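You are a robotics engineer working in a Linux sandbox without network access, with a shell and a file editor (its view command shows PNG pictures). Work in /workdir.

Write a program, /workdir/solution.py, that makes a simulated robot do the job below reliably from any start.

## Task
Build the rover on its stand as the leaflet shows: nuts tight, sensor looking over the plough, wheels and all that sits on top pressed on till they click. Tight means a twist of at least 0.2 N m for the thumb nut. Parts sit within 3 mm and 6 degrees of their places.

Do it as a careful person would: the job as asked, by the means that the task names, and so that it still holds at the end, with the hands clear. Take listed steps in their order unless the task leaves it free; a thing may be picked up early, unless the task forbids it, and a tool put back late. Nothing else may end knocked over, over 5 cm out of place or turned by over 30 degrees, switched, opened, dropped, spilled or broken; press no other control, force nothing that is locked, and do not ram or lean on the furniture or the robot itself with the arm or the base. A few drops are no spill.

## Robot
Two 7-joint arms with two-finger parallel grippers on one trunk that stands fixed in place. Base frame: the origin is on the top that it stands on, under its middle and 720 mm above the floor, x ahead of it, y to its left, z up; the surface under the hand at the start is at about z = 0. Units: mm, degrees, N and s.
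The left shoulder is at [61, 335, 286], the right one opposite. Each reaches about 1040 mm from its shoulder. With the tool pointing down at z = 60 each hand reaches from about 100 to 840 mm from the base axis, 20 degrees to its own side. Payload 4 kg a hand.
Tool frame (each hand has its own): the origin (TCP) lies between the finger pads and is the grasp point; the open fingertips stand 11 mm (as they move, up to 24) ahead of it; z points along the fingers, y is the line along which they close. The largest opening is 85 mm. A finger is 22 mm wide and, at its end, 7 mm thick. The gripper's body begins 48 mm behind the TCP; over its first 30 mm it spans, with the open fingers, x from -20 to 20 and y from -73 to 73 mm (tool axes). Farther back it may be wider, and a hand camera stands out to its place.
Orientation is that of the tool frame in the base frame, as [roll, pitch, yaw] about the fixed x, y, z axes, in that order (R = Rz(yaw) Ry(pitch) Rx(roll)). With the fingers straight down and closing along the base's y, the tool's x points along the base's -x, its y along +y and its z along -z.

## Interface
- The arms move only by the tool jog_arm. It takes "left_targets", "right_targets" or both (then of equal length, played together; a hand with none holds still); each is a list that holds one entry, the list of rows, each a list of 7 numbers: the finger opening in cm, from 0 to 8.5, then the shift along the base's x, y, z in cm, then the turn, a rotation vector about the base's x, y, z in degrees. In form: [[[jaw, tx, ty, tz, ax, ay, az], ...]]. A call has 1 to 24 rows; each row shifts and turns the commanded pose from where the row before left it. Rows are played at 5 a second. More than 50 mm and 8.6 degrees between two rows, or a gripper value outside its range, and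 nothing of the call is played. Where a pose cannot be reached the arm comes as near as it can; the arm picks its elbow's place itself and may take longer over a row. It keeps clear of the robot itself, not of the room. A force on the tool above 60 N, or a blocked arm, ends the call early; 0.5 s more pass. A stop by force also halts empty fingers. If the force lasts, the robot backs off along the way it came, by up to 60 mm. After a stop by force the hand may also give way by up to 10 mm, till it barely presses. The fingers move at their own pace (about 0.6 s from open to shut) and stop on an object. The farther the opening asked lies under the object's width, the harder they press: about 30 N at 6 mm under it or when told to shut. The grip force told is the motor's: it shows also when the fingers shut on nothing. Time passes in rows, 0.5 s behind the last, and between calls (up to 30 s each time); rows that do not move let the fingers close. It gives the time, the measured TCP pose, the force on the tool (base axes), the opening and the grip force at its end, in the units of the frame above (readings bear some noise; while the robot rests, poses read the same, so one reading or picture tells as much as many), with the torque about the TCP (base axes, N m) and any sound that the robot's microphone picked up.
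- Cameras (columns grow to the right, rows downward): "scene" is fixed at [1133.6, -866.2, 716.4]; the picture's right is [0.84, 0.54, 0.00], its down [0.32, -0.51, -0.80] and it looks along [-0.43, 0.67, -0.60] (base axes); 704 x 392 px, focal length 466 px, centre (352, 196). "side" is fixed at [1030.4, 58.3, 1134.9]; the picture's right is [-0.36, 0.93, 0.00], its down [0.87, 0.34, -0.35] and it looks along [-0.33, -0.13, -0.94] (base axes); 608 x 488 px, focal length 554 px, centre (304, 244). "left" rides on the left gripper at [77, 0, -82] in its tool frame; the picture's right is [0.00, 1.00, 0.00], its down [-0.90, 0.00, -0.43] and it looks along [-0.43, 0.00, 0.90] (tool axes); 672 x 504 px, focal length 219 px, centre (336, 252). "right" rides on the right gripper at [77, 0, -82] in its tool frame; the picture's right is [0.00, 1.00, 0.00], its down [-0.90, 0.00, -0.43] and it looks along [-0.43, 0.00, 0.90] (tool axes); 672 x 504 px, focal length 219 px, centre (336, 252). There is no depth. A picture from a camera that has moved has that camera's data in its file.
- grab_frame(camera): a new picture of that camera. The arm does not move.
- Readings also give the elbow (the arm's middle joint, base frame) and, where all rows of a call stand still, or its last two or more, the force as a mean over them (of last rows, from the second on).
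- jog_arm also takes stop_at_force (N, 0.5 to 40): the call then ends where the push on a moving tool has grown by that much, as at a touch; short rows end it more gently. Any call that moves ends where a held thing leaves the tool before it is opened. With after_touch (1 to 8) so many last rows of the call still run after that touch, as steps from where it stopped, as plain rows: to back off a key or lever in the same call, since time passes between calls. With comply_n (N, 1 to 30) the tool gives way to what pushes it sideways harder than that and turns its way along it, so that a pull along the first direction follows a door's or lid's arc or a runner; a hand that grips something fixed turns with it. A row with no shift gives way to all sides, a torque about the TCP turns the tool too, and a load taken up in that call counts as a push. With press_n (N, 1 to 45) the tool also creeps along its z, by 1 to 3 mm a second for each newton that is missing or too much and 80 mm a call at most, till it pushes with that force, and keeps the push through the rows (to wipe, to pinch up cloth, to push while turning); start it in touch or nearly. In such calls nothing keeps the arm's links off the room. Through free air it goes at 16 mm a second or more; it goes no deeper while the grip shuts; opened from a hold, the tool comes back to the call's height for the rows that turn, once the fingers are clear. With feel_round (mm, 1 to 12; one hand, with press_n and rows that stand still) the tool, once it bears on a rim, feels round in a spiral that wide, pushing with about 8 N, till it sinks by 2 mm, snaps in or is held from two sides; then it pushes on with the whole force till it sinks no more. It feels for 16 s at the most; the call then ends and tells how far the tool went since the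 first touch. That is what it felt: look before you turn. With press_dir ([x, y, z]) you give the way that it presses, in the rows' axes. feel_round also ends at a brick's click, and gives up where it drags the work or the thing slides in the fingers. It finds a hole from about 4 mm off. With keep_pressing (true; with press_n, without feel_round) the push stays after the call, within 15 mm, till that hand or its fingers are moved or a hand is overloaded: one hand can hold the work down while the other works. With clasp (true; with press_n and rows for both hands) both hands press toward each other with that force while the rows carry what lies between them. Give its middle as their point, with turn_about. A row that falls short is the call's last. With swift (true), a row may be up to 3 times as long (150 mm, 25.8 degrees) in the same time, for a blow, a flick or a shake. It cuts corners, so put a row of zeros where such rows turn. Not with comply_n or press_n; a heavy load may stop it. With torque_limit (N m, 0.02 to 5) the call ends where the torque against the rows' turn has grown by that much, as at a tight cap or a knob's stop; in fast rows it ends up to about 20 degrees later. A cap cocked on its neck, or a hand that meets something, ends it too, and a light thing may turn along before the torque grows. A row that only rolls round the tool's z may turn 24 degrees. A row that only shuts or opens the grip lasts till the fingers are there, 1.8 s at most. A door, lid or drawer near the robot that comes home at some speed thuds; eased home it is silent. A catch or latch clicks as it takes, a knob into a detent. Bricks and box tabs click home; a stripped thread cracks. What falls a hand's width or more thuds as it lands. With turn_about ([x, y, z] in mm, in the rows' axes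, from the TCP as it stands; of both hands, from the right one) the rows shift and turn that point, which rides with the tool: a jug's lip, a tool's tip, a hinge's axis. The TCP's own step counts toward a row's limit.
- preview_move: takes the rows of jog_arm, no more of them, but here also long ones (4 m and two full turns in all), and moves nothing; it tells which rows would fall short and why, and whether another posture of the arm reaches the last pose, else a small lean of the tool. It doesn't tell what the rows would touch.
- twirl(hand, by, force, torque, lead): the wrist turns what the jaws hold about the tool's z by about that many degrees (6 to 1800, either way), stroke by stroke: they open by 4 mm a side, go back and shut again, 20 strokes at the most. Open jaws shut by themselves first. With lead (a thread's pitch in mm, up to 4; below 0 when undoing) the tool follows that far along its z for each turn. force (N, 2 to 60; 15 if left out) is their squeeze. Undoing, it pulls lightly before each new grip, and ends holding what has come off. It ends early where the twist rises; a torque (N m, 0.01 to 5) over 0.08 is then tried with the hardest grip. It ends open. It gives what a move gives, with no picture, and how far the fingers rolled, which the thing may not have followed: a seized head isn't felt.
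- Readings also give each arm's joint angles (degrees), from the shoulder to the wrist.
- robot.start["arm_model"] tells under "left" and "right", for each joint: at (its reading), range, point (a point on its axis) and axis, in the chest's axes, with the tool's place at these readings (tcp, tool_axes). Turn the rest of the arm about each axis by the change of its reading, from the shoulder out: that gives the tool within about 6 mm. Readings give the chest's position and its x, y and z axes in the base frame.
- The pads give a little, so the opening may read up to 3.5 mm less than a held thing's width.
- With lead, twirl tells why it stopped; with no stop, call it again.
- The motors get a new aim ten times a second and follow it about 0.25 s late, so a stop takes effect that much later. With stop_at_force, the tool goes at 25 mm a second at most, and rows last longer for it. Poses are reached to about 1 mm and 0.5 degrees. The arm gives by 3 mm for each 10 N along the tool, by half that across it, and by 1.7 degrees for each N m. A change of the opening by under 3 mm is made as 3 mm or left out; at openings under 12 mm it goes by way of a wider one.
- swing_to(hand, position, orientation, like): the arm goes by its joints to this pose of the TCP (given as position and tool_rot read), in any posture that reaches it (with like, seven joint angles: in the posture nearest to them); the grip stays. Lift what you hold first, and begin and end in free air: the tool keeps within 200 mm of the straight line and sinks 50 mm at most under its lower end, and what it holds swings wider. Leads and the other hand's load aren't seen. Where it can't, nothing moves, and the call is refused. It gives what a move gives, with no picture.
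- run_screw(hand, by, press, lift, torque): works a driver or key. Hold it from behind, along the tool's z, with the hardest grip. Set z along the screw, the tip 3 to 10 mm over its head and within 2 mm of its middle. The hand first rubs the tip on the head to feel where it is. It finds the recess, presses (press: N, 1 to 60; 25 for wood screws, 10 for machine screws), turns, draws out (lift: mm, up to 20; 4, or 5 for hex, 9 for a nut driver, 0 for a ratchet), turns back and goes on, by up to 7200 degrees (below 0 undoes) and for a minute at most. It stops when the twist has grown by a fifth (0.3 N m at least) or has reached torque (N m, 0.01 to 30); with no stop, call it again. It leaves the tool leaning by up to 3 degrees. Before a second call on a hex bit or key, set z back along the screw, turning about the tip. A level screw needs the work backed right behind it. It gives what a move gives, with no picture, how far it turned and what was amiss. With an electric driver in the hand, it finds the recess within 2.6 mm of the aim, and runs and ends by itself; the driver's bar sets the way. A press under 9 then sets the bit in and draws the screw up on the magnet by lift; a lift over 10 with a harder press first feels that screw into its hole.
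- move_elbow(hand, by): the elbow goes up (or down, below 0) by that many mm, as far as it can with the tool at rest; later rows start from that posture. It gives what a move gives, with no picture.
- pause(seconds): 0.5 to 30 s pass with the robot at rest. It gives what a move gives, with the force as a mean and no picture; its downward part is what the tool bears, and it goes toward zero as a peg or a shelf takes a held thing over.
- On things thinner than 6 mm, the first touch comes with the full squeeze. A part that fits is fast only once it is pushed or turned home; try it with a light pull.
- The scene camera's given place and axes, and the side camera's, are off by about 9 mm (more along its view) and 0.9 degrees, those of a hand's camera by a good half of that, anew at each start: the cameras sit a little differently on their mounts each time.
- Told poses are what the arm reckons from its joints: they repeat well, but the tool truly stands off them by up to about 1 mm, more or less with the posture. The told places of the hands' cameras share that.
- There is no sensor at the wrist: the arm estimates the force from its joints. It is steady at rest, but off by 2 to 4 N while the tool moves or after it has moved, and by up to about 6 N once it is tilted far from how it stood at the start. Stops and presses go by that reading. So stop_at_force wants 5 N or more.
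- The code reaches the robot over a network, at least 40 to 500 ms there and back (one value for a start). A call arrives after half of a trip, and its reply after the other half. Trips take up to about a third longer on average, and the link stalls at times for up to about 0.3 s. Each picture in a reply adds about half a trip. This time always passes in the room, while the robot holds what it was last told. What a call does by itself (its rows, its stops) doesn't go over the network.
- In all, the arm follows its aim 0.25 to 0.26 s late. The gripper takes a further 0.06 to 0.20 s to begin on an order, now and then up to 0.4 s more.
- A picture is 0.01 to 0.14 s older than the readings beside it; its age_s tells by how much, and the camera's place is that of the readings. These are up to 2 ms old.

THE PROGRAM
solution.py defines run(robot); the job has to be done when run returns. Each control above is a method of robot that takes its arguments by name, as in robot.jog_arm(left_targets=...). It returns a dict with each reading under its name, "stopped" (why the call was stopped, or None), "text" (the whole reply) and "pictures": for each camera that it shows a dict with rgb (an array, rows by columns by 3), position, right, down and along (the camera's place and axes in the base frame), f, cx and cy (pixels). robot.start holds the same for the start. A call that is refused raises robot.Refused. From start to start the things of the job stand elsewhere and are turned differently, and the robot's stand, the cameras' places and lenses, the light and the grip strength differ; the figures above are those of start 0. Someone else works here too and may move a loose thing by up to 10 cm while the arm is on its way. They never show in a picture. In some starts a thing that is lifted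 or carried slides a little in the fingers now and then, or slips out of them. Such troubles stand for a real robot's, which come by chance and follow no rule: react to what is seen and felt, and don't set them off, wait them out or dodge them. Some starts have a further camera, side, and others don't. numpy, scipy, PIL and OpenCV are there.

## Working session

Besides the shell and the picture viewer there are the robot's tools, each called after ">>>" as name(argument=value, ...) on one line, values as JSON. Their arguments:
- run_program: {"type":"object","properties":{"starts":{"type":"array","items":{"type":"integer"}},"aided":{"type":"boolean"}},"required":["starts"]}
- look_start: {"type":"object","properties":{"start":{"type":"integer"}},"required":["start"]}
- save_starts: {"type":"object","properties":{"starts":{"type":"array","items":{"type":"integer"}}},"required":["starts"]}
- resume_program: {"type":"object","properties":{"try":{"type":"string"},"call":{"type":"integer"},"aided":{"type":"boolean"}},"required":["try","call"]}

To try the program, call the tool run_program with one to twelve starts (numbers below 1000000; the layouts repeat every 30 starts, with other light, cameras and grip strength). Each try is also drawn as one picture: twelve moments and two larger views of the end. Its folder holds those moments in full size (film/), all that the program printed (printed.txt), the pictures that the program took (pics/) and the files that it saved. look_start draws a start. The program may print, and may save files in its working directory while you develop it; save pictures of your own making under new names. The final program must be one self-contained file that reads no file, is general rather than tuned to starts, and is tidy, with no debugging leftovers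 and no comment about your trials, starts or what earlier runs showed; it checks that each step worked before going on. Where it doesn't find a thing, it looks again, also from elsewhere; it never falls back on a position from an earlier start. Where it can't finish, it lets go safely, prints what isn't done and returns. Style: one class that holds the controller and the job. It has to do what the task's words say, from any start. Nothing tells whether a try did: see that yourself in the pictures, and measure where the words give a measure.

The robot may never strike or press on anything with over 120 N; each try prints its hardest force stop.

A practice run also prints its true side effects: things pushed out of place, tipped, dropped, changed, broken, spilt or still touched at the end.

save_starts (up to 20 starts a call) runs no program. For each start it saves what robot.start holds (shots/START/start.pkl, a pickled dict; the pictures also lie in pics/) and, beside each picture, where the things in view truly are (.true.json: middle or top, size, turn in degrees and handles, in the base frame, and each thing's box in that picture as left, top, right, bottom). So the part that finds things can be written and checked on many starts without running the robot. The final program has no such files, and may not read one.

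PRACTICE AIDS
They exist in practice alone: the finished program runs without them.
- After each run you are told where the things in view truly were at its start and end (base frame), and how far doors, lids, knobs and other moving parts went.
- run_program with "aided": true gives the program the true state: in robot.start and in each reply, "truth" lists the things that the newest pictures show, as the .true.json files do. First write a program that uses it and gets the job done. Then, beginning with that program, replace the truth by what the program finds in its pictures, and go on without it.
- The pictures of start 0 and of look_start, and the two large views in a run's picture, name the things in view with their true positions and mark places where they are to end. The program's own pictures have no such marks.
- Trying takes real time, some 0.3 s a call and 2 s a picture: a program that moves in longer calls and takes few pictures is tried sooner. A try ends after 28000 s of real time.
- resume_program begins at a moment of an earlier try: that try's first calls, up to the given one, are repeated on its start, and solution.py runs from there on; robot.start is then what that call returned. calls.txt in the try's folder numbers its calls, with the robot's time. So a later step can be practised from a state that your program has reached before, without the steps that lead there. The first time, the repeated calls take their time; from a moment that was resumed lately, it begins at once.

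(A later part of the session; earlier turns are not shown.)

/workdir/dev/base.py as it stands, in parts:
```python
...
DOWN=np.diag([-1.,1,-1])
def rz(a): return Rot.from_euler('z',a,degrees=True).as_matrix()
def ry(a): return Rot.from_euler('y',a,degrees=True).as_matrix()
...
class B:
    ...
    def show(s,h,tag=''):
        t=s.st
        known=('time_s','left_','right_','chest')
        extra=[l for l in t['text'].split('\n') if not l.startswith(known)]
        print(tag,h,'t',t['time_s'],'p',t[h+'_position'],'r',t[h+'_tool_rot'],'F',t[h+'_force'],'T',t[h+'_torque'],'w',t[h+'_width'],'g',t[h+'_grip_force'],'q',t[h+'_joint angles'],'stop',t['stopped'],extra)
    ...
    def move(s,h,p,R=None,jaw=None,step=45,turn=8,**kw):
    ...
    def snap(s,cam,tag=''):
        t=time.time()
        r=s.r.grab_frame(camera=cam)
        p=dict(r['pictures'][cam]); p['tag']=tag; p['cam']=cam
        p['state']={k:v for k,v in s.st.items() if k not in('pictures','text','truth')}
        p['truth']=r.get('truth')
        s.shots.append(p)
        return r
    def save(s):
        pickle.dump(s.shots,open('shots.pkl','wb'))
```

>>> run_program(starts=[0], aided=true)

```text
start 0: the program ran to its end; ended at 22 s after 32 calls; force stops 0; side effects: none; picture: runs/004_start0/film.png
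truly, at the start (base frame, mm): drive motor middle [676.0, -426.0, 16.0], turned -91.0 degrees; drive motor middle [616.0, -424.0, 16.0], turned -91.0 degrees; motor clamp middle [557.0, -326.0, 9.0], turned -8.0 degrees; drive motor middle [749.0, 113.0, 16.0], turned -95.0 degrees; drive motor middle [690.0, 118.0, 16.0], turned -95.0 degrees; motor clamp middle [598.0, 101.0, 9.0], turned -171.0 degrees; rover battery middle [625.0, -567.0, 13.0], turned 72.0 degrees; thumb nut middle [587.0, -259.0, 8.0], turned -123.0 degrees; thumb nut middle [580.0, -46.0, 8.0], turned 69.0 degrees; rover wheel middle [795.0, -345.0, 33.0], turned 88.0 degrees; rover wheel middle [747.0, 2.0, 33.0], turned 95.0 degrees; rover wheel middle [701.0, -343.0, 33.0], turned 88.0 degrees; rover wheel middle [653.0, -6.0, 33.0], turned 95.0 degrees; deck middle [458.0, -431.0, 8.0], turned -161.0 degrees; controller middle [847.0, -53.0, 12.0], turned 21.0 degrees; plough middle [471.0, 300.0, 14.0], turned -40.0 degrees
truly, at the end (base frame, mm): drive motor middle [676.0, -426.0, 16.0], turned -91.0 degrees; drive motor middle [616.0, -424.0, 16.0], turned -91.0 degrees; motor clamp middle [557.0, -326.0, 9.0], turned -8.0 degrees; drive motor middle [749.0, 113.0, 16.0], turned -95.0 degrees; drive motor middle [690.0, 118.0, 16.0], turned -95.0 degrees; motor clamp middle [598.0, 101.0, 9.0], turned -171.0 degrees; rover battery middle [625.0, -567.0, 13.0], turned 72.0 degrees; thumb nut middle [587.0, -259.0, 8.0], turned -123.0 degrees; thumb nut middle [580.0, -46.0, 8.0], turned 69.0 degrees; rover wheel middle [795.0, -345.0, 33.0], turned 88.0 degrees; rover wheel middle [747.0, 2.0, 33.0], turned 95.0 degrees; rover wheel middle [701.0, -343.0, 33.0], turned 88.0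 degrees; rover wheel middle [653.0, -6.0, 33.0], turned 95.0 degrees; deck middle [458.0, -431.0, 8.0], turned -161.0 degrees; controller middle [847.0, -53.0, 12.0], turned 21.0 degrees; plough middle [471.0, 300.0, 14.0], turned -40.0 degrees
[0.27, -0.24, 0.09] w 85.1 g 0.1 q [-9.6, 77.2, -118.2, 79.5, 81.8, 117.4, 175.6] stop None ['right hand out of reach, approached as far as the arm can: row 1 (row 1: joint 6, 7 at its end (1 is at the shoulder); short by 41.0 mm and 0.0 degrees)', "right joints allow a turn about the tool's z of: [360.0, 0.0]"]
[{'name': 'drive motor', 'centre': [676.0, -426.0, 16.0], 'size': [25.0, 25.0, 72.0], 'yaw': -91.0, 'tilt': 90, 'foot_top_z': [4.0, 29.0]}, {'name': 'drive motor', 'centre': [616.0, -424.0, 16.0], 'size': [25.0, 25.0, 72.0], 'yaw': -91.0, 'tilt': 90, 'foot_top_z': [4.0, 29.0]}, {'name': 'motor clamp', 'centre': [557.0, -326.0, 9.0], 'size': [88.0, 34.0, 18.0], 'yaw': -8.0, 'tilt': 0, 'foot_top_z': [0.0, 18.0]}, {'name': 'drive motor', 'centre': [749.0, 113.0, 16.0], 'size': [25.0, 25.0, 72.0], 'yaw': -95.0, 'tilt': 90, 'foot_top_z': [4.0, 29.0]}, {'name': 'drive motor', 'centre': [690.0, 118.0, 16.0], 'size': [25.0, 25.0, 72.0], 'yaw': -95.0, 'tilt': 90, 'foot_top_z': [4.0, 29.0]}, {'name': 'motor clamp', 'centre': [598.0, 101.0, 9.0], 'size': [88.0, 34.0, 18.0], 'yaw': -171.0, 'tilt': 0, 'foot_top_z': [0.0, 18.0]}, {'name': 'rover battery', 'centre': [625.0, -567.0, 13.0], 'size': [88.0, 44.0, 26.0], 'yaw': 72.0, 'tilt': 0, 'foot_top_z': [0.0, 26.0]}, {'name': 'thumb nut', 'centre': [587.0, -259.0, 8.0], 'size': [27.0, 27.0, 15.0], 'yaw': -123.0, 'tilt': 0, 'foot_top_z': [0.0, 15.0]}, {'name': 'thumb nut', 'centre': [580.0, -46.0, 8.0], 'size': [27.0, 27.0, 15.0], 'yaw': 69.0, 'tilt': 0, 'foot_top_z': [0.0, 15.0]}, {'name':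 'rover wheel', 'centre': [795.0, -345.0, 33.0], 'size': [58.0, 58.0, 22.0], 'yaw': 88.0, 'tilt': 90, 'foot_top_z': [4.0, 62.0]}, {'name': 'rover wheel', 'centre': [747.0, 2.0, 33.0], 'size': [58.0, 58.0, 22.0], 'yaw': 95.0, 'tilt': 90, 'foot_top_z': [4.0, 62.0]}, {'name': 'rover wheel', 'centre': [701.0, -343.0, 33.0], 'size': [58.0, 58.0, 22.0], 'yaw': 88.0, 'tilt': 90, 'foot_top_z': [4.0, 62.0]}, {'name': 'rover wheel', 'centre': [653.0, -6.0, 33.0], 'size': [58.0, 58.0, 22.0], 'yaw': 95.0, 'tilt': 90, 'foot_top_z': [4.0, 62.0]}, {'name': 'deck', 'centre': [458.0, -431.0, 8.0], 'size': [122.0, 55.0, 15.0], 'yaw': -161.0, 'tilt': 0, 'foot_top_z': [0.0, 15.0]}, {'name': 'controller', 'centre': [847.0, -53.0, 12.0], 'size': [72.0, 46.0, 24.0], 'yaw': 21.0, 'tilt': 0, 'foot_top_z': [0.0, 24.0]}, {'name': 'plough', 'centre': [471.0, 300.0, 14.0], 'size': [170.0, 42.0, 35.0], 'yaw': -40.0, 'tilt': 30, 'foot_top_z': [-14.0, 43.0]}]
```

```bash
cd /workdir/runs/004_start0; ls . pics film; cut -c1-420 printed.txt | grep -v "^\[{"; head -5 calls.txt | cut -c1-300
```

```text
.:
calls.txt
film
film.png
pics
printed.txt
shots.pkl
solution.py

film:
00_0s.png
01_0s.png
02_6s.png
03_6s.png
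04_6s.png
05_12s.png
06_12s.png
07_19s.png
08_19s.png
09_19s.png
10_22s.png
11_22s.png

pics:
000_left.json
000_left.png
000_right.json
000_right.png
000_scene.json
000_scene.png
000_side.json
000_side.png
002_right.json
002_right.png
008_right.json
008_right.png
010_right.json
010_right.png
012_right.json
012_right.png
014_right.json
014_right.png
016_right.json
016_right.png
019_right.json
019_right.png
022_right.json
022_right.png
024_right.json
024_right.png
026_right.json
026_right.png
028_right.json
028_right.png
031_right.json
031_right.png
033_right.json
033_right.png
035_right.json
035_right.png
/workdir/runs/004_start0 3.13.15 (main, Aug  5 2026, 12:25:43) [GCC 15.3.0]
 right t 1.2 p [480.0, -140.1, 330.0] r [-179.8, 0.0, 180.0] F [-0.4, -0.5, -0.9] T [0.14, -0.09, -0.04] w 85.1 g 0.1 q [-11.5, 34.0, -65.9, 75.0, 30.8, 89.9, 129.7] stop None ["right joints allow a turn about the tool's z of: [340.0, -70.0]"]
time_s: 1.2
left_position: [447.5, 105.7, 320.3]
left_tool_rot: [-180.0, 0.0, -180.0]
left_force: [-0.9, 0.8, -0.4]
left_torque: [-0.08, -0.09, -0.02]
left_width: 85.1
left_grip_force: 0.2
left_joint angles: [11.2, 21.6, -28.0, 79.9, 10.1, 81.0, 140.9]
left_elbow: [211.0, 307.1, 677.9]
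right_position: [480.0, -140.1, 330.0]
right_tool_rot: [-179.8, 0.0, 180.0]
right_force: [-0.4, -0.5, -0.9]
right_torque: [0.14, -0.09, -0.04]
right_width: 85.1
right_grip_force: 0.1
right_joint angles: [-11.5, 34.0, -65.9, 75.0, 30.8, 89.9, 129.7]
right_elbow: [283.8, -385.1, 637.8]
right joints allow a turn about the tool's z of: [340.0, -70.0]
chest position: [0.0, 0.0, 285.8]
chest axes: [[1.0, 0.0, 0.0], [0.0, 1.0, 0.0], [0.0, 0.0, 1.0]] ['stopped', 'text', 'time_s', 'left_position', 'left_tool_rot', 'left_force', 'left_torque', 'left_width', 'left_grip_force', 'left_joint angles', 'left_elbow', 'right_position', 'right_tool_rot', 'right_force', 'right_torque', 'right_width', 'right_grip_force', 'right_joint angles', 'right_elbow', "right joints allow a turn about the tool's z of", 'ches
taken ['stopped', 'text', 'taken', 'truth', 'pictures'] 0.651360034942627
 right t 6.2 p [508.5, -140.0, 328.9] r [-179.9, 0.5, -113.3] F [-1.0, -0.9, -0.2] T [0.29, -0.31, 0.13] w 85.1 g 0.1 q [-9.5, 62.2, -111.5, 70.2, 68.3, 117.1, 175.2] stop None ['right hand out of reach, approached as far as the arm can: row 10 (row 10: joint 6, 7 at its end (1 is at the shoulder); short by 4.0 mm and 7.0 degrees)', "right joints allow a turn about the tool's z of: [360.0, 0.0]"]
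 right t 7.0 p [507.3, -140.6, 329.1] r [-179.9, 0.5, -112.9] F [-0.6, -0.5, -1.1] T [0.32, -0.3, 0.03] w 85.1 g 0.0 q [-9.6, 62.1, -111.6, 70.4, 68.2, 117.1, 175.5] stop None ['right hand out of reach, approached as far as the arm can: row 1 (row 1: joint 6, 7 at its end (1 is at the shoulder); short by 2.0 mm and 7.0 degrees)', "right joints allow a turn about the tool's z of: [360.0, 0.0]"]
 right t 7.7 p [505.6, -140.3, 327.7] r [-179.9, 0.5, -112.4] F [0.1, -0.4, -0.8] T [0.38, -0.14, 0.19] w 85.1 g 0.0 q [-9.7, 62.2, -111.7, 71.0, 68.1, 117.0, 175.5] stop None ['right hand out of reach, approached as far as the arm can: row 1 (row 1: joint 6, 7 at its end (1 is at the shoulder); short by 8.0 mm and 7.0 degrees)', "right joints allow a turn about the tool's z of: [360.0, 0.0]"]
 right t 8.5 p [503.2, -139.7, 326.1] r [-179.7, 0.8, -111.6] F [0.9, -1.4, -1.2] T [0.57, -0.07, 0.21] w 85.1 g 0.0 q [-9.8, 63.0, -113.0, 72.1, 68.8, 117.3, 175.2] stop None ['right hand out of reach, approached as far as the arm can: row 1 (row 1: joint 6, 7 at its end (1 is at the shoulder); short by 7.0 mm and 7.0 degrees)', "right joints allow a turn about the tool's z of: [360.0, 0.0]"]
 right t 9.4 p [501.1, -139.6, 324.6] r [179.9, 1.1, -111.0] F [-1.3, -0.2, 0.7] T [0.41, -0.25, 0.19] w 85.1 g 0.1 q [-10.1, 63.2, -113.3, 72.6, 68.4, 117.1, 175.4] stop None ['right hand out of reach, approached as far as the arm can: row 1 (row 1: joint 6, 7 at its end (1 is at the shoulder); short by 10.0 mm and 7.0 degrees)', "right joints allow a turn about the tool's z of: [360.0, 0.0]"]
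 right t 10.3 p [499.8, -139.2, 322.9] r [-179.9, 1.3, -110.1] F [0.4, -0.9, -1.4] T [0.35, -0.02, 0.17] w 85.1 g 0.1 q [-10.1, 63.9, -114.4, 73.5, 69.1, 117.4, 175.3] stop None ['right hand out of reach, approached as far as the arm can: row 1 (row 1: joint 6, 7 at its end (1 is at the shoulder); short by 9.0 mm and 7.0 degrees)', "right joints allow a turn about the tool's z of: [360.0, 0.0]"]
 right t 11.1 p [498.5, -139.7, 321.9] r [-179.9, 1.3, -109.6] F [-1.2, -0.1, -0.9] T [0.34, -0.12, 0.21] w 85.1 g 0.0 q [-10.2, 64.0, -114.5, 73.9, 69.0, 117.3, 175.6] stop None ['right hand out of reach, approached as far as the arm can: row 1 (row 1: joint 6, 7 at its end (1 is at the shoulder); short by 16.0 mm and 8.0 degrees)', "right joints allow a turn about the tool's z of: [360.0, 0.0]"]
 right t 12.0 p [496.9, -138.2, 318.6] r [-179.9, 1.3, -109.1] F [-0.5, -0.7, -0.7] T [0.33, -0.12, 0.16] w 85.1 g 0.0 q [-10.2, 64.3, -114.4, 74.6, 69.0, 117.0, 175.6] stop None ['right hand out of reach, approached as far as the arm can: row 1 (row 1: joint 6, 7 at its end (1 is at the shoulder); short by 13.0 mm and 7.0 degrees)', "right joints allow a turn about the tool's z of: [360.0, 0.0]"]
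 right t 12.8 p [496.9, -137.8, 318.0] r [-179.9, 1.8, -108.7] F [0.4, -0.9, 0.5] T [0.24, -0.04, 0.09] w 85.1 g 0.0 q [-10.4, 64.7, -115.1, 75.0, 69.3, 116.9, 175.6] stop None ['right hand out of reach, approached as far as the arm can: row 1 (row 1: joint 6, 7 at its end (1 is at the shoulder); short by 9.0 mm and 7.0 degrees)', "right joints allow a turn about the tool's z of: [360.0, 0.0]"]
 right t 14.0 p [528.5, -140.7, 242.8] r [180.0, 1.8, -108.7] F [-1.5, -0.7, 0.0] T [0.14, -0.43, 0.04] w 85.1 g 0.1 q [-9.6, 76.1, -117.8, 79.1, 80.2, 117.5, 175.8] stop None ['right hand out of reach, approached as far as the arm can: row 3 (row 3: joint 6, 7 at its end (1 is at the shoulder); short by 41.0 mm and 0.0 degrees)', "right joints allow a turn about the tool's z of: [360.0, 0.0]"]
 right t 14.8 p [530.6, -140.6, 238.6] r [-180.0, 1.8, -109.2] F [-1.7, -0.8, -0.7] T [0.3, -0.32, 0.1] w 85.1 g 0.0 q [-9.7, 76.4, -117.4, 79.1, 80.5, 117.1, 175.6] stop None ['right hand out of reach, approached as far as the arm can: row 1 (row 1: joint 6, 7 at its end (1 is at the shoulder); short by 39.0 mm and 0.0 degrees)', "right joints allow a turn about the tool's z of: [360.0, 0.0]"]
 right t 15.6 p [533.2, -140.3, 236.2] r [-179.6, 2.2, -109.2] F [-1.3, -0.8, -0.9] T [0.27, -0.24, 0.09] w 85.1 g 0.1 q [-9.6, 77.2, -118.2, 79.5, 81.8, 117.4, 175.6] stop None ['right hand out of reach, approached as far as the arm can: row 1 (row 1: joint 6, 7 at its end (1 is at the shoulder); short by 41.0 mm and 0.0 degrees)', "right joints allow a turn about the tool's z of: [360.0, 0.0]"]
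1 1.2 s jog_arm
2 1.2 s grab_frame
3 3.5 s jog_arm
4 6.2 s jog_arm
5 7.0 s jog_arm
```

```bash
cd /workdir; cat > dev/e1.py <<'E'
def run(robot):
    b=B(robot)
    h='right'
    b.move('left',[480,300,330])
    b.move(h,[520,-140,330],rz(-90)@DOWN); b.show(h)
    b.move(h,[520,-140,330],rz(-179)@DOWN); b.show(h)
    R=ry(20)@rz(180)@DOWN
    for x,z in ((400,270),(430,190),(460,110)):
        for y in (-240,-60):
            b.move(h,[x,y,z],R); b.show(h); b.snap(h,'leaf')
    b.move(h,[560,-145,200],rz(180)@DOWN); b.show(h)
    for x in (540,620,700):
        b.move(h,[x,-145,130]); b.show(h); r=b.snap(h,'ch180')
    b.move(h,[630,-145,130],rz(-270)@DOWN); b.snap(h,'ch270'); b.show(h)
    b.move(h,[630,-145,130],rz(-180)@DOWN)
    b.move(h,[630,-145,130],rz(-90)@DOWN); b.snap(h,'ch90')
    b.move(h,[630,-145,130],rz(0)@DOWN); b.snap(h,'ch0')
    b.move(h,[720,-145,130],rz(0)@DOWN); b.snap(h,'ch0')
    b.move(h,[780,-145,130],rz(0)@DOWN); b.snap(h,'ch0'); b.show(h)
    b.save()
E
sed -i "s/known=('time_s','left_','right_','chest')/known=('time_s','left_','right_','chest','left joints','right joints')/" dev/base.py
cat dev/base.py dev/e1.py > solution.py
```

```text
(no output)
```

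>>> run_program(starts=[0], aided=true)

```text
start 0: the program ran to its end; ended at 38 s after 33 calls; force stops 0; side effects: none; picture: runs/005_start0/film.png
truly, at the start (base frame, mm): drive motor middle [676.0, -426.0, 16.0], turned -91.0 degrees; drive motor middle [616.0, -424.0, 16.0], turned -91.0 degrees; motor clamp middle [557.0, -326.0, 9.0], turned -8.0 degrees; drive motor middle [749.0, 113.0, 16.0], turned -95.0 degrees; drive motor middle [690.0, 118.0, 16.0], turned -95.0 degrees; motor clamp middle [598.0, 101.0, 9.0], turned -171.0 degrees; rover battery middle [625.0, -567.0, 13.0], turned 72.0 degrees; thumb nut middle [587.0, -259.0, 8.0], turned -123.0 degrees; thumb nut middle [580.0, -46.0, 8.0], turned 69.0 degrees; rover wheel middle [795.0, -345.0, 33.0], turned 88.0 degrees; rover wheel middle [747.0, 2.0, 33.0], turned 95.0 degrees; rover wheel middle [701.0, -343.0, 33.0], turned 88.0 degrees; rover wheel middle [653.0, -6.0, 33.0], turned 95.0 degrees; deck middle [458.0, -431.0, 8.0], turned -161.0 degrees; controller middle [847.0, -53.0, 12.0], turned 21.0 degrees; plough middle [471.0, 300.0, 14.0], turned -40.0 degrees
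truly, at the end (base frame, mm): drive motor middle [676.0, -426.0, 16.0], turned -91.0 degrees; drive motor middle [616.0, -424.0, 16.0], turned -91.0 degrees; motor clamp middle [557.0, -326.0, 9.0], turned -8.0 degrees; drive motor middle [749.0, 113.0, 16.0], turned -95.0 degrees; drive motor middle [690.0, 118.0, 16.0], turned -95.0 degrees; motor clamp middle [598.0, 101.0, 9.0], turned -171.0 degrees; rover battery middle [625.0, -567.0, 13.0], turned 72.0 degrees; thumb nut middle [587.0, -259.0, 8.0], turned -123.0 degrees; thumb nut middle [580.0, -46.0, 8.0], turned 69.0 degrees; rover wheel middle [795.0, -345.0, 33.0], turned 88.0 degrees; rover wheel middle [747.0, 2.0, 33.0], turned 95.0 degrees; rover wheel middle [701.0, -343.0, 33.0], turned 88.0 degrees; rover wheel middle [653.0, -6.0, 33.0], turned 95.0 degrees; deck middle [458.0, -431.0, 8.0], turned -161.0 degrees; controller middle [847.0, -53.0, 12.0], turned 21.0 degrees; plough middle [471.0, 300.0, 14.0], turned -40.0 degrees
8, 0.09] w 85.1 g 0.0 q [-0.1, 31.4, -41.5, 67.2, 20.2, 88.4, 52.2] stop None []
 right t 8.2 p [520.2, -140.3, 330.6] r [180.0, 0.2, 0.9] F [-1.4, -1.1, 0.0] T [0.32, -0.28, -0.07] w 85.1 g 0.0 q [9.6, 27.9, -22.1, 67.5, 10.1, 86.6, -29.1] stop None []
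 right t 9.6 p [399.7, -240.1, 270.0] r [-179.8, 19.8, 0.2] F [1.6, 2.3, 0.9] T [-0.07, 0.02, 0.16] w 85.1 g 0.1 q [-3.4, 24.1, -21.4, 88.2, 2.5, 88.1, -18.1] stop None []
 right t 11.4 p [400.0, -59.4, 269.5] r [179.7, 20.0, 0.1] F [-0.2, -0.4, 0.5] T [0.11, -0.38, 0.07] w 85.1 g 0.0 q [17.5, 33.8, -24.6, 73.4, 0.9, 91.0, -40.2] stop None []
 right t 13.2 p [430.7, -241.3, 189.1] r [-179.9, 20.1, -0.3] F [-0.6, 0.3, 1.1] T [0.17, -0.07, 0.19] w 85.1 g 0.1 q [-2.5, 33.0, -20.0, 90.1, 5.1, 78.1, -18.6] stop None []
 right t 14.8 p [430.0, -58.2, 191.1] r [179.6, 20.0, 0.1] F [-1.1, -0.5, 0.6] T [0.19, -0.41, -0.02] w 85.1 g 0.0 q [17.9, 41.0, -22.0, 75.3, 2.7, 82.4, -37.6] stop None []
 right t 16.6 p [460.2, -241.8, 110.2] r [-179.5, 19.9, 0.2] F [0.9, -0.2, 1.1] T [0.0, -0.13, 0.11] w 85.1 g 0.0 q [-2.3, 42.6, -19.6, 89.3, 8.3, 69.5, -18.8] stop None []
 right t 18.2 p [459.6, -58.6, 110.2] r [179.9, 20.1, -0.2] F [-0.4, 1.5, 0.5] T [-0.11, -0.25, -0.06] w 85.1 g 0.0 q [17.2, 49.6, -21.1, 74.7, 5.2, 74.9, -36.0] stop None []
 right t 19.8 p [561.1, -145.9, 200.6] r [180.0, 0.0, 0.0] F [0.0, -0.4, -0.7] T [0.11, -0.03, 0.02] w 85.1 g 0.2 q [9.9, 36.7, -18.0, 76.6, 11.5, 68.4, -28.8] stop None []
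 right t 20.7 p [539.2, -144.9, 129.2] r [179.9, 0.0, 0.0] F [-1.9, 2.1, -1.2] T [-0.06, -0.25, -0.03] w 85.1 g 0.1 q [11.0, 39.0, -16.7, 87.1, 12.7, 55.8, -31.4] stop None []
 right t 21.8 p [620.0, -145.0, 130.2] r [180.0, 0.2, 0.0] F [-1.5, 1.3, -0.3] T [-0.07, -0.26, -0.11] w 85.1 g 0.1 q [9.8, 48.2, -17.1, 68.0, 13.9, 65.9, -27.2] stop None []
 right t 22.8 p [699.3, -144.3, 129.8] r [180.0, 0.2, 0.0] F [-1.0, -1.0, -0.5] T [0.16, -0.14, -0.1] w 85.1 g 0.0 q [11.1, 59.7, -15.7, 42.9, 13.7, 78.8, -21.9] stop None []
 right t 26.2 p [631.1, -145.6, 129.7] r [179.8, -0.3, -90.0] F [-0.6, -0.7, 0.7] T [0.29, -0.13, 0.15] w 85.1 g 0.1 q [19.4, 48.2, 3.1, 65.7, -2.3, 66.5, -106.3] stop None []
 right t 38.1 p [756.2, -145.2, 129.6] r [-179.8, 0.3, 179.8] F [-2.8, -1.8, -0.6] T [0.47, -0.52, 0.06] w 85.1 g 0.2 q [14.7, 78.3, -50.1, 1.5, 50.1, 100.5, 164.0] stop None ['right hand out of reach, approached as far as the arm can: row 2 (row 2: joint 4 at its end (1 is at the shoulder); short by 24.0 mm and 0.0 degrees)']
```

```bash
cd /workdir; cat > dev/u.py <<'E'
import pickle,numpy as np,cv2,glob,json
from PIL import Image
def load(run):
    return pickle.load(open(glob.glob(f'/workdir/runs/{run:03d}_*/shots.pkl')[0],'rb'))
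def sheet(ims,cols,name='/workdir/tmp/a.jpg',scale=1):
    ims=[cv2.resize(i,None,fx=scale,fy=scale,interpolation=cv2.INTER_CUBIC if scale>1 else cv2.INTER_AREA) if scale!=1 else i for i in ims]
    H=max(i.shape[0] for i in ims); W=max(i.shape[1] for i in ims)
    ims=[np.pad(i if i.ndim==3 else np.dstack([i]*3),((0,H-i.shape[0]),(0,W-i.shape[1]),(0,0))) for i in ims]
    while len(ims)%cols: ims.append(np.zeros_like(ims[0]))
    Image.fromarray(np.vstack([np.hstack(ims[i:i+cols]) for i in range(0,len(ims),cols)])).save(name,quality=92)
def plane(p,o,a,b,na,nb,res):
    A,Bv=np.meshgrid(np.arange(na)*res,np.arange(nb)*res,indexing='ij')
    P=np.array(o)+A[...,None]*np.array(a)+Bv[...,None]*np.array(b)-p['position']
    d=P@p['along']
    u=(P@p['right'])/d*p['f']+p['cx']-.5; v=(P@p['down'])/d*p['f']+p['cy']-.5
    return cv2.remap(p['rgb'],u.astype('f4'),v.astype('f4'),cv2.INTER_CUBIC)
E
cd dev; python3 -c "
from u import *
S=load(5)
sheet([s['rgb'] for s in S[:6]],2,scale=1.3)
"
```

```text
(no output)
```

View /workdir/tmp/a.jpg

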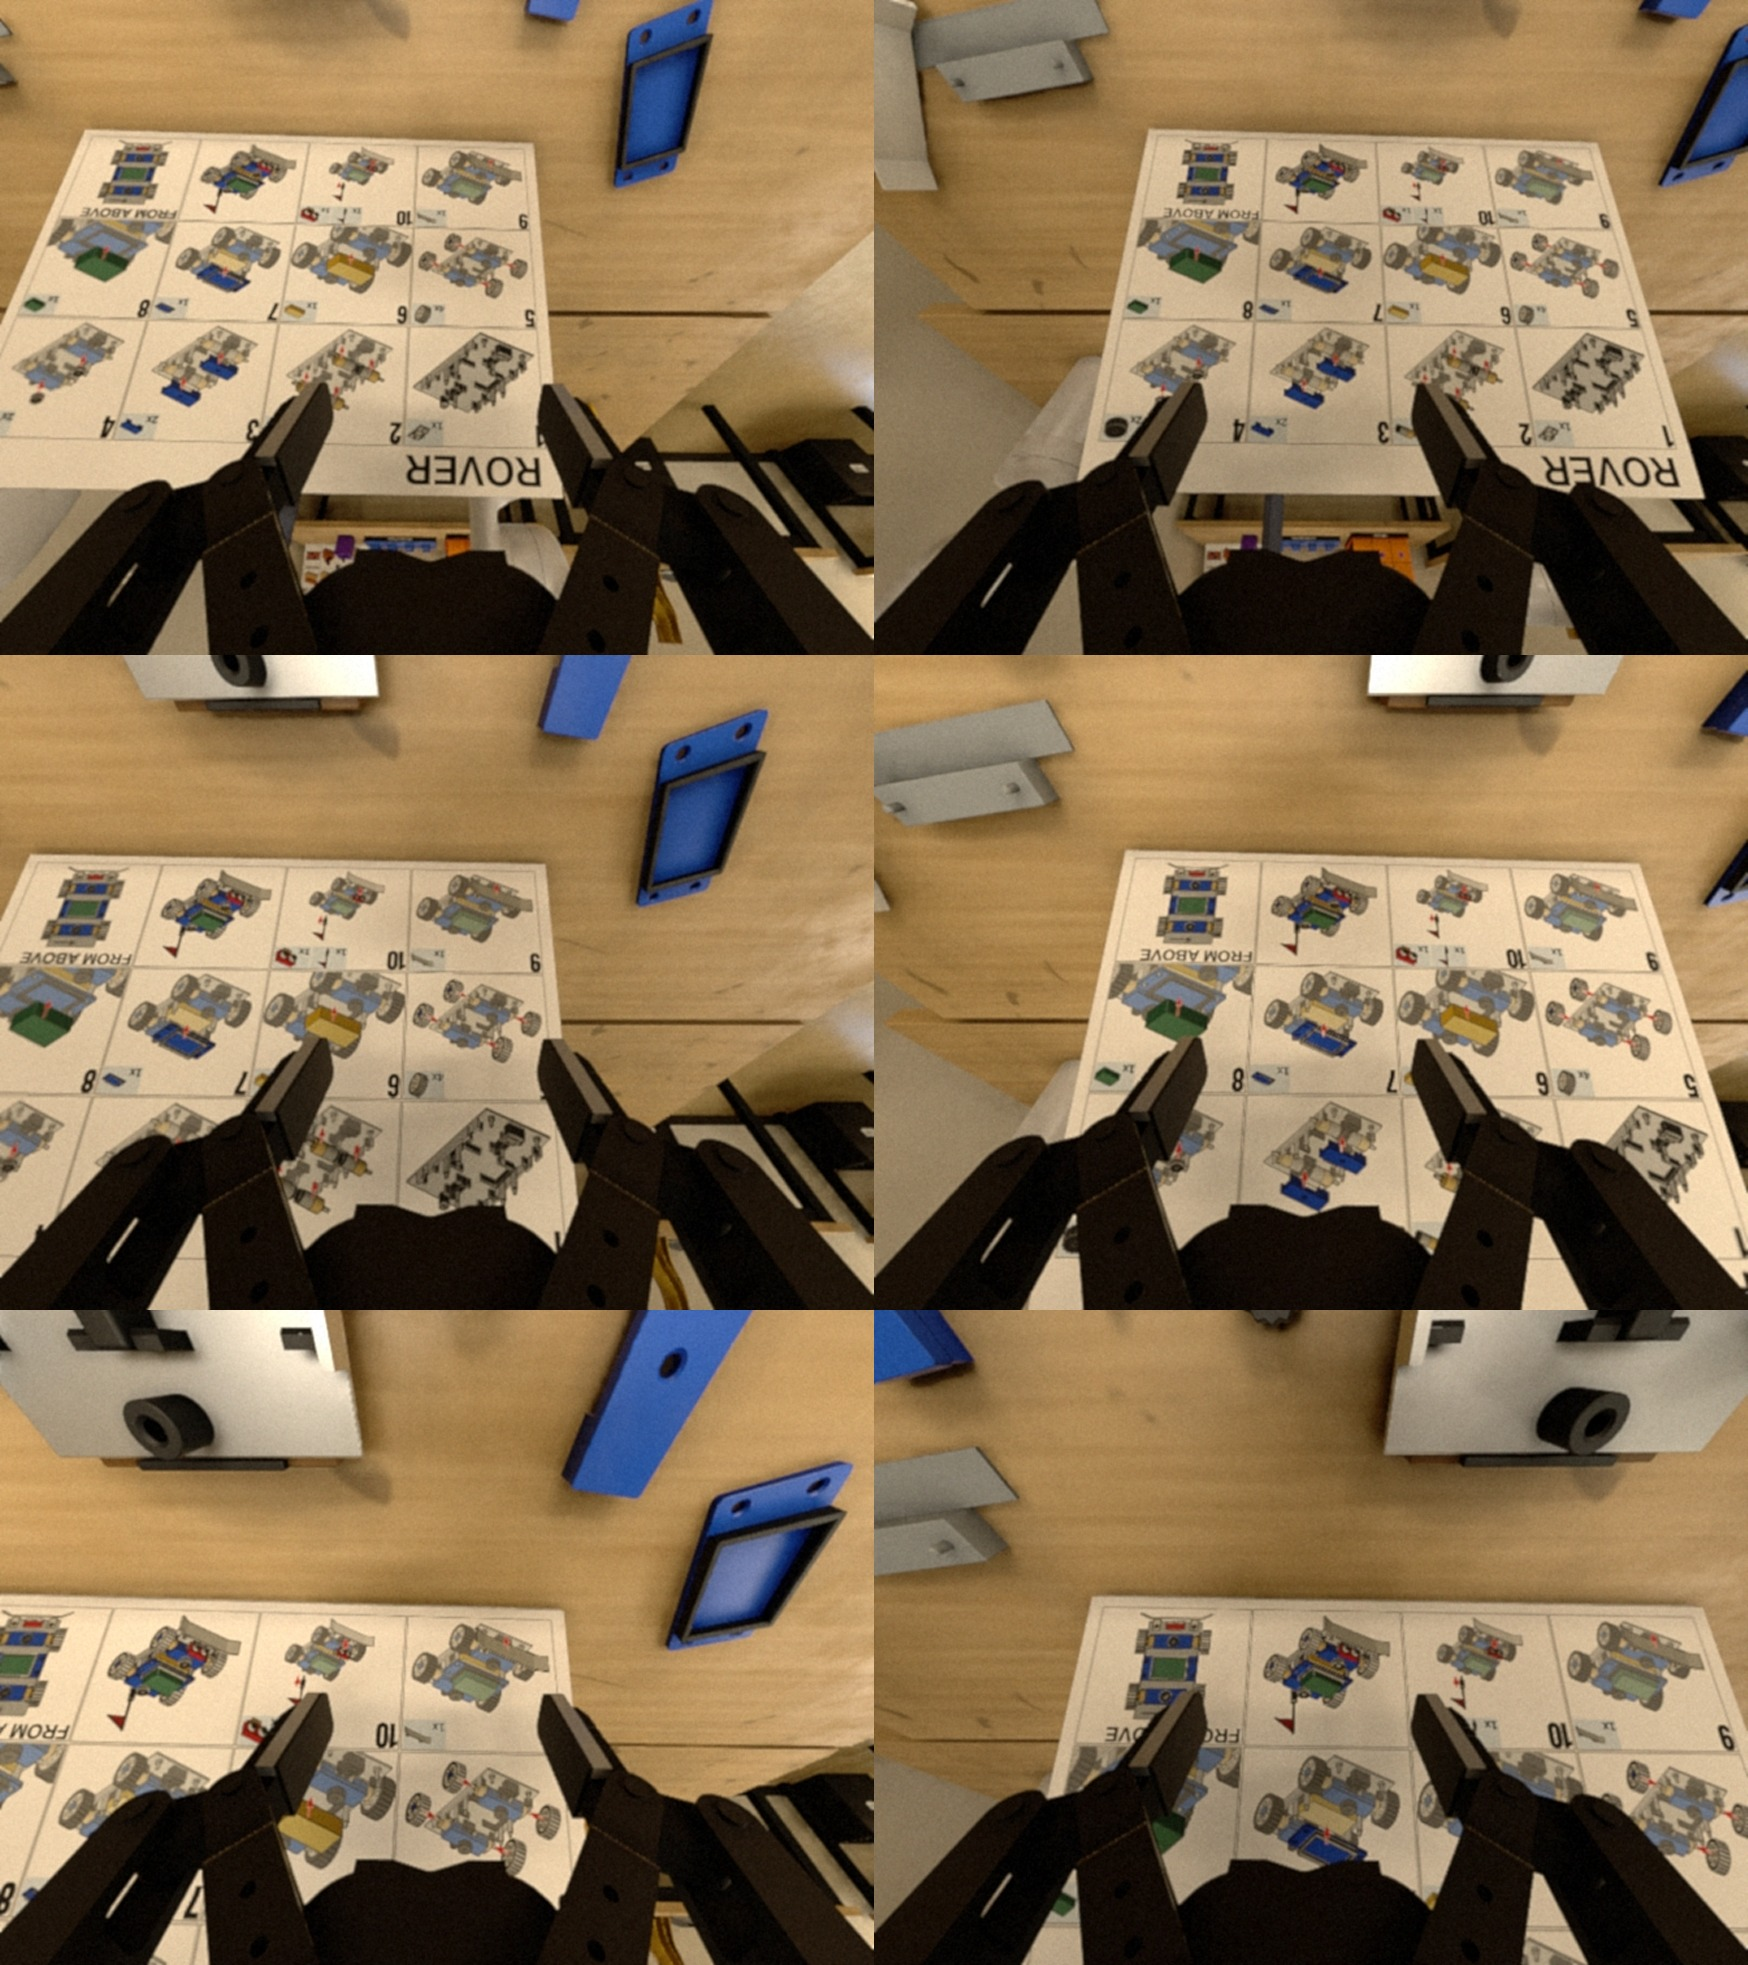

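```bash
cd /workdir/dev; python3 -c "
from u import *
S=load(5)
sheet([S[i]['rgb'] for i in (7,8,9,10,11,12)],2,scale=1.3)
"
```

```text
(no output)
```

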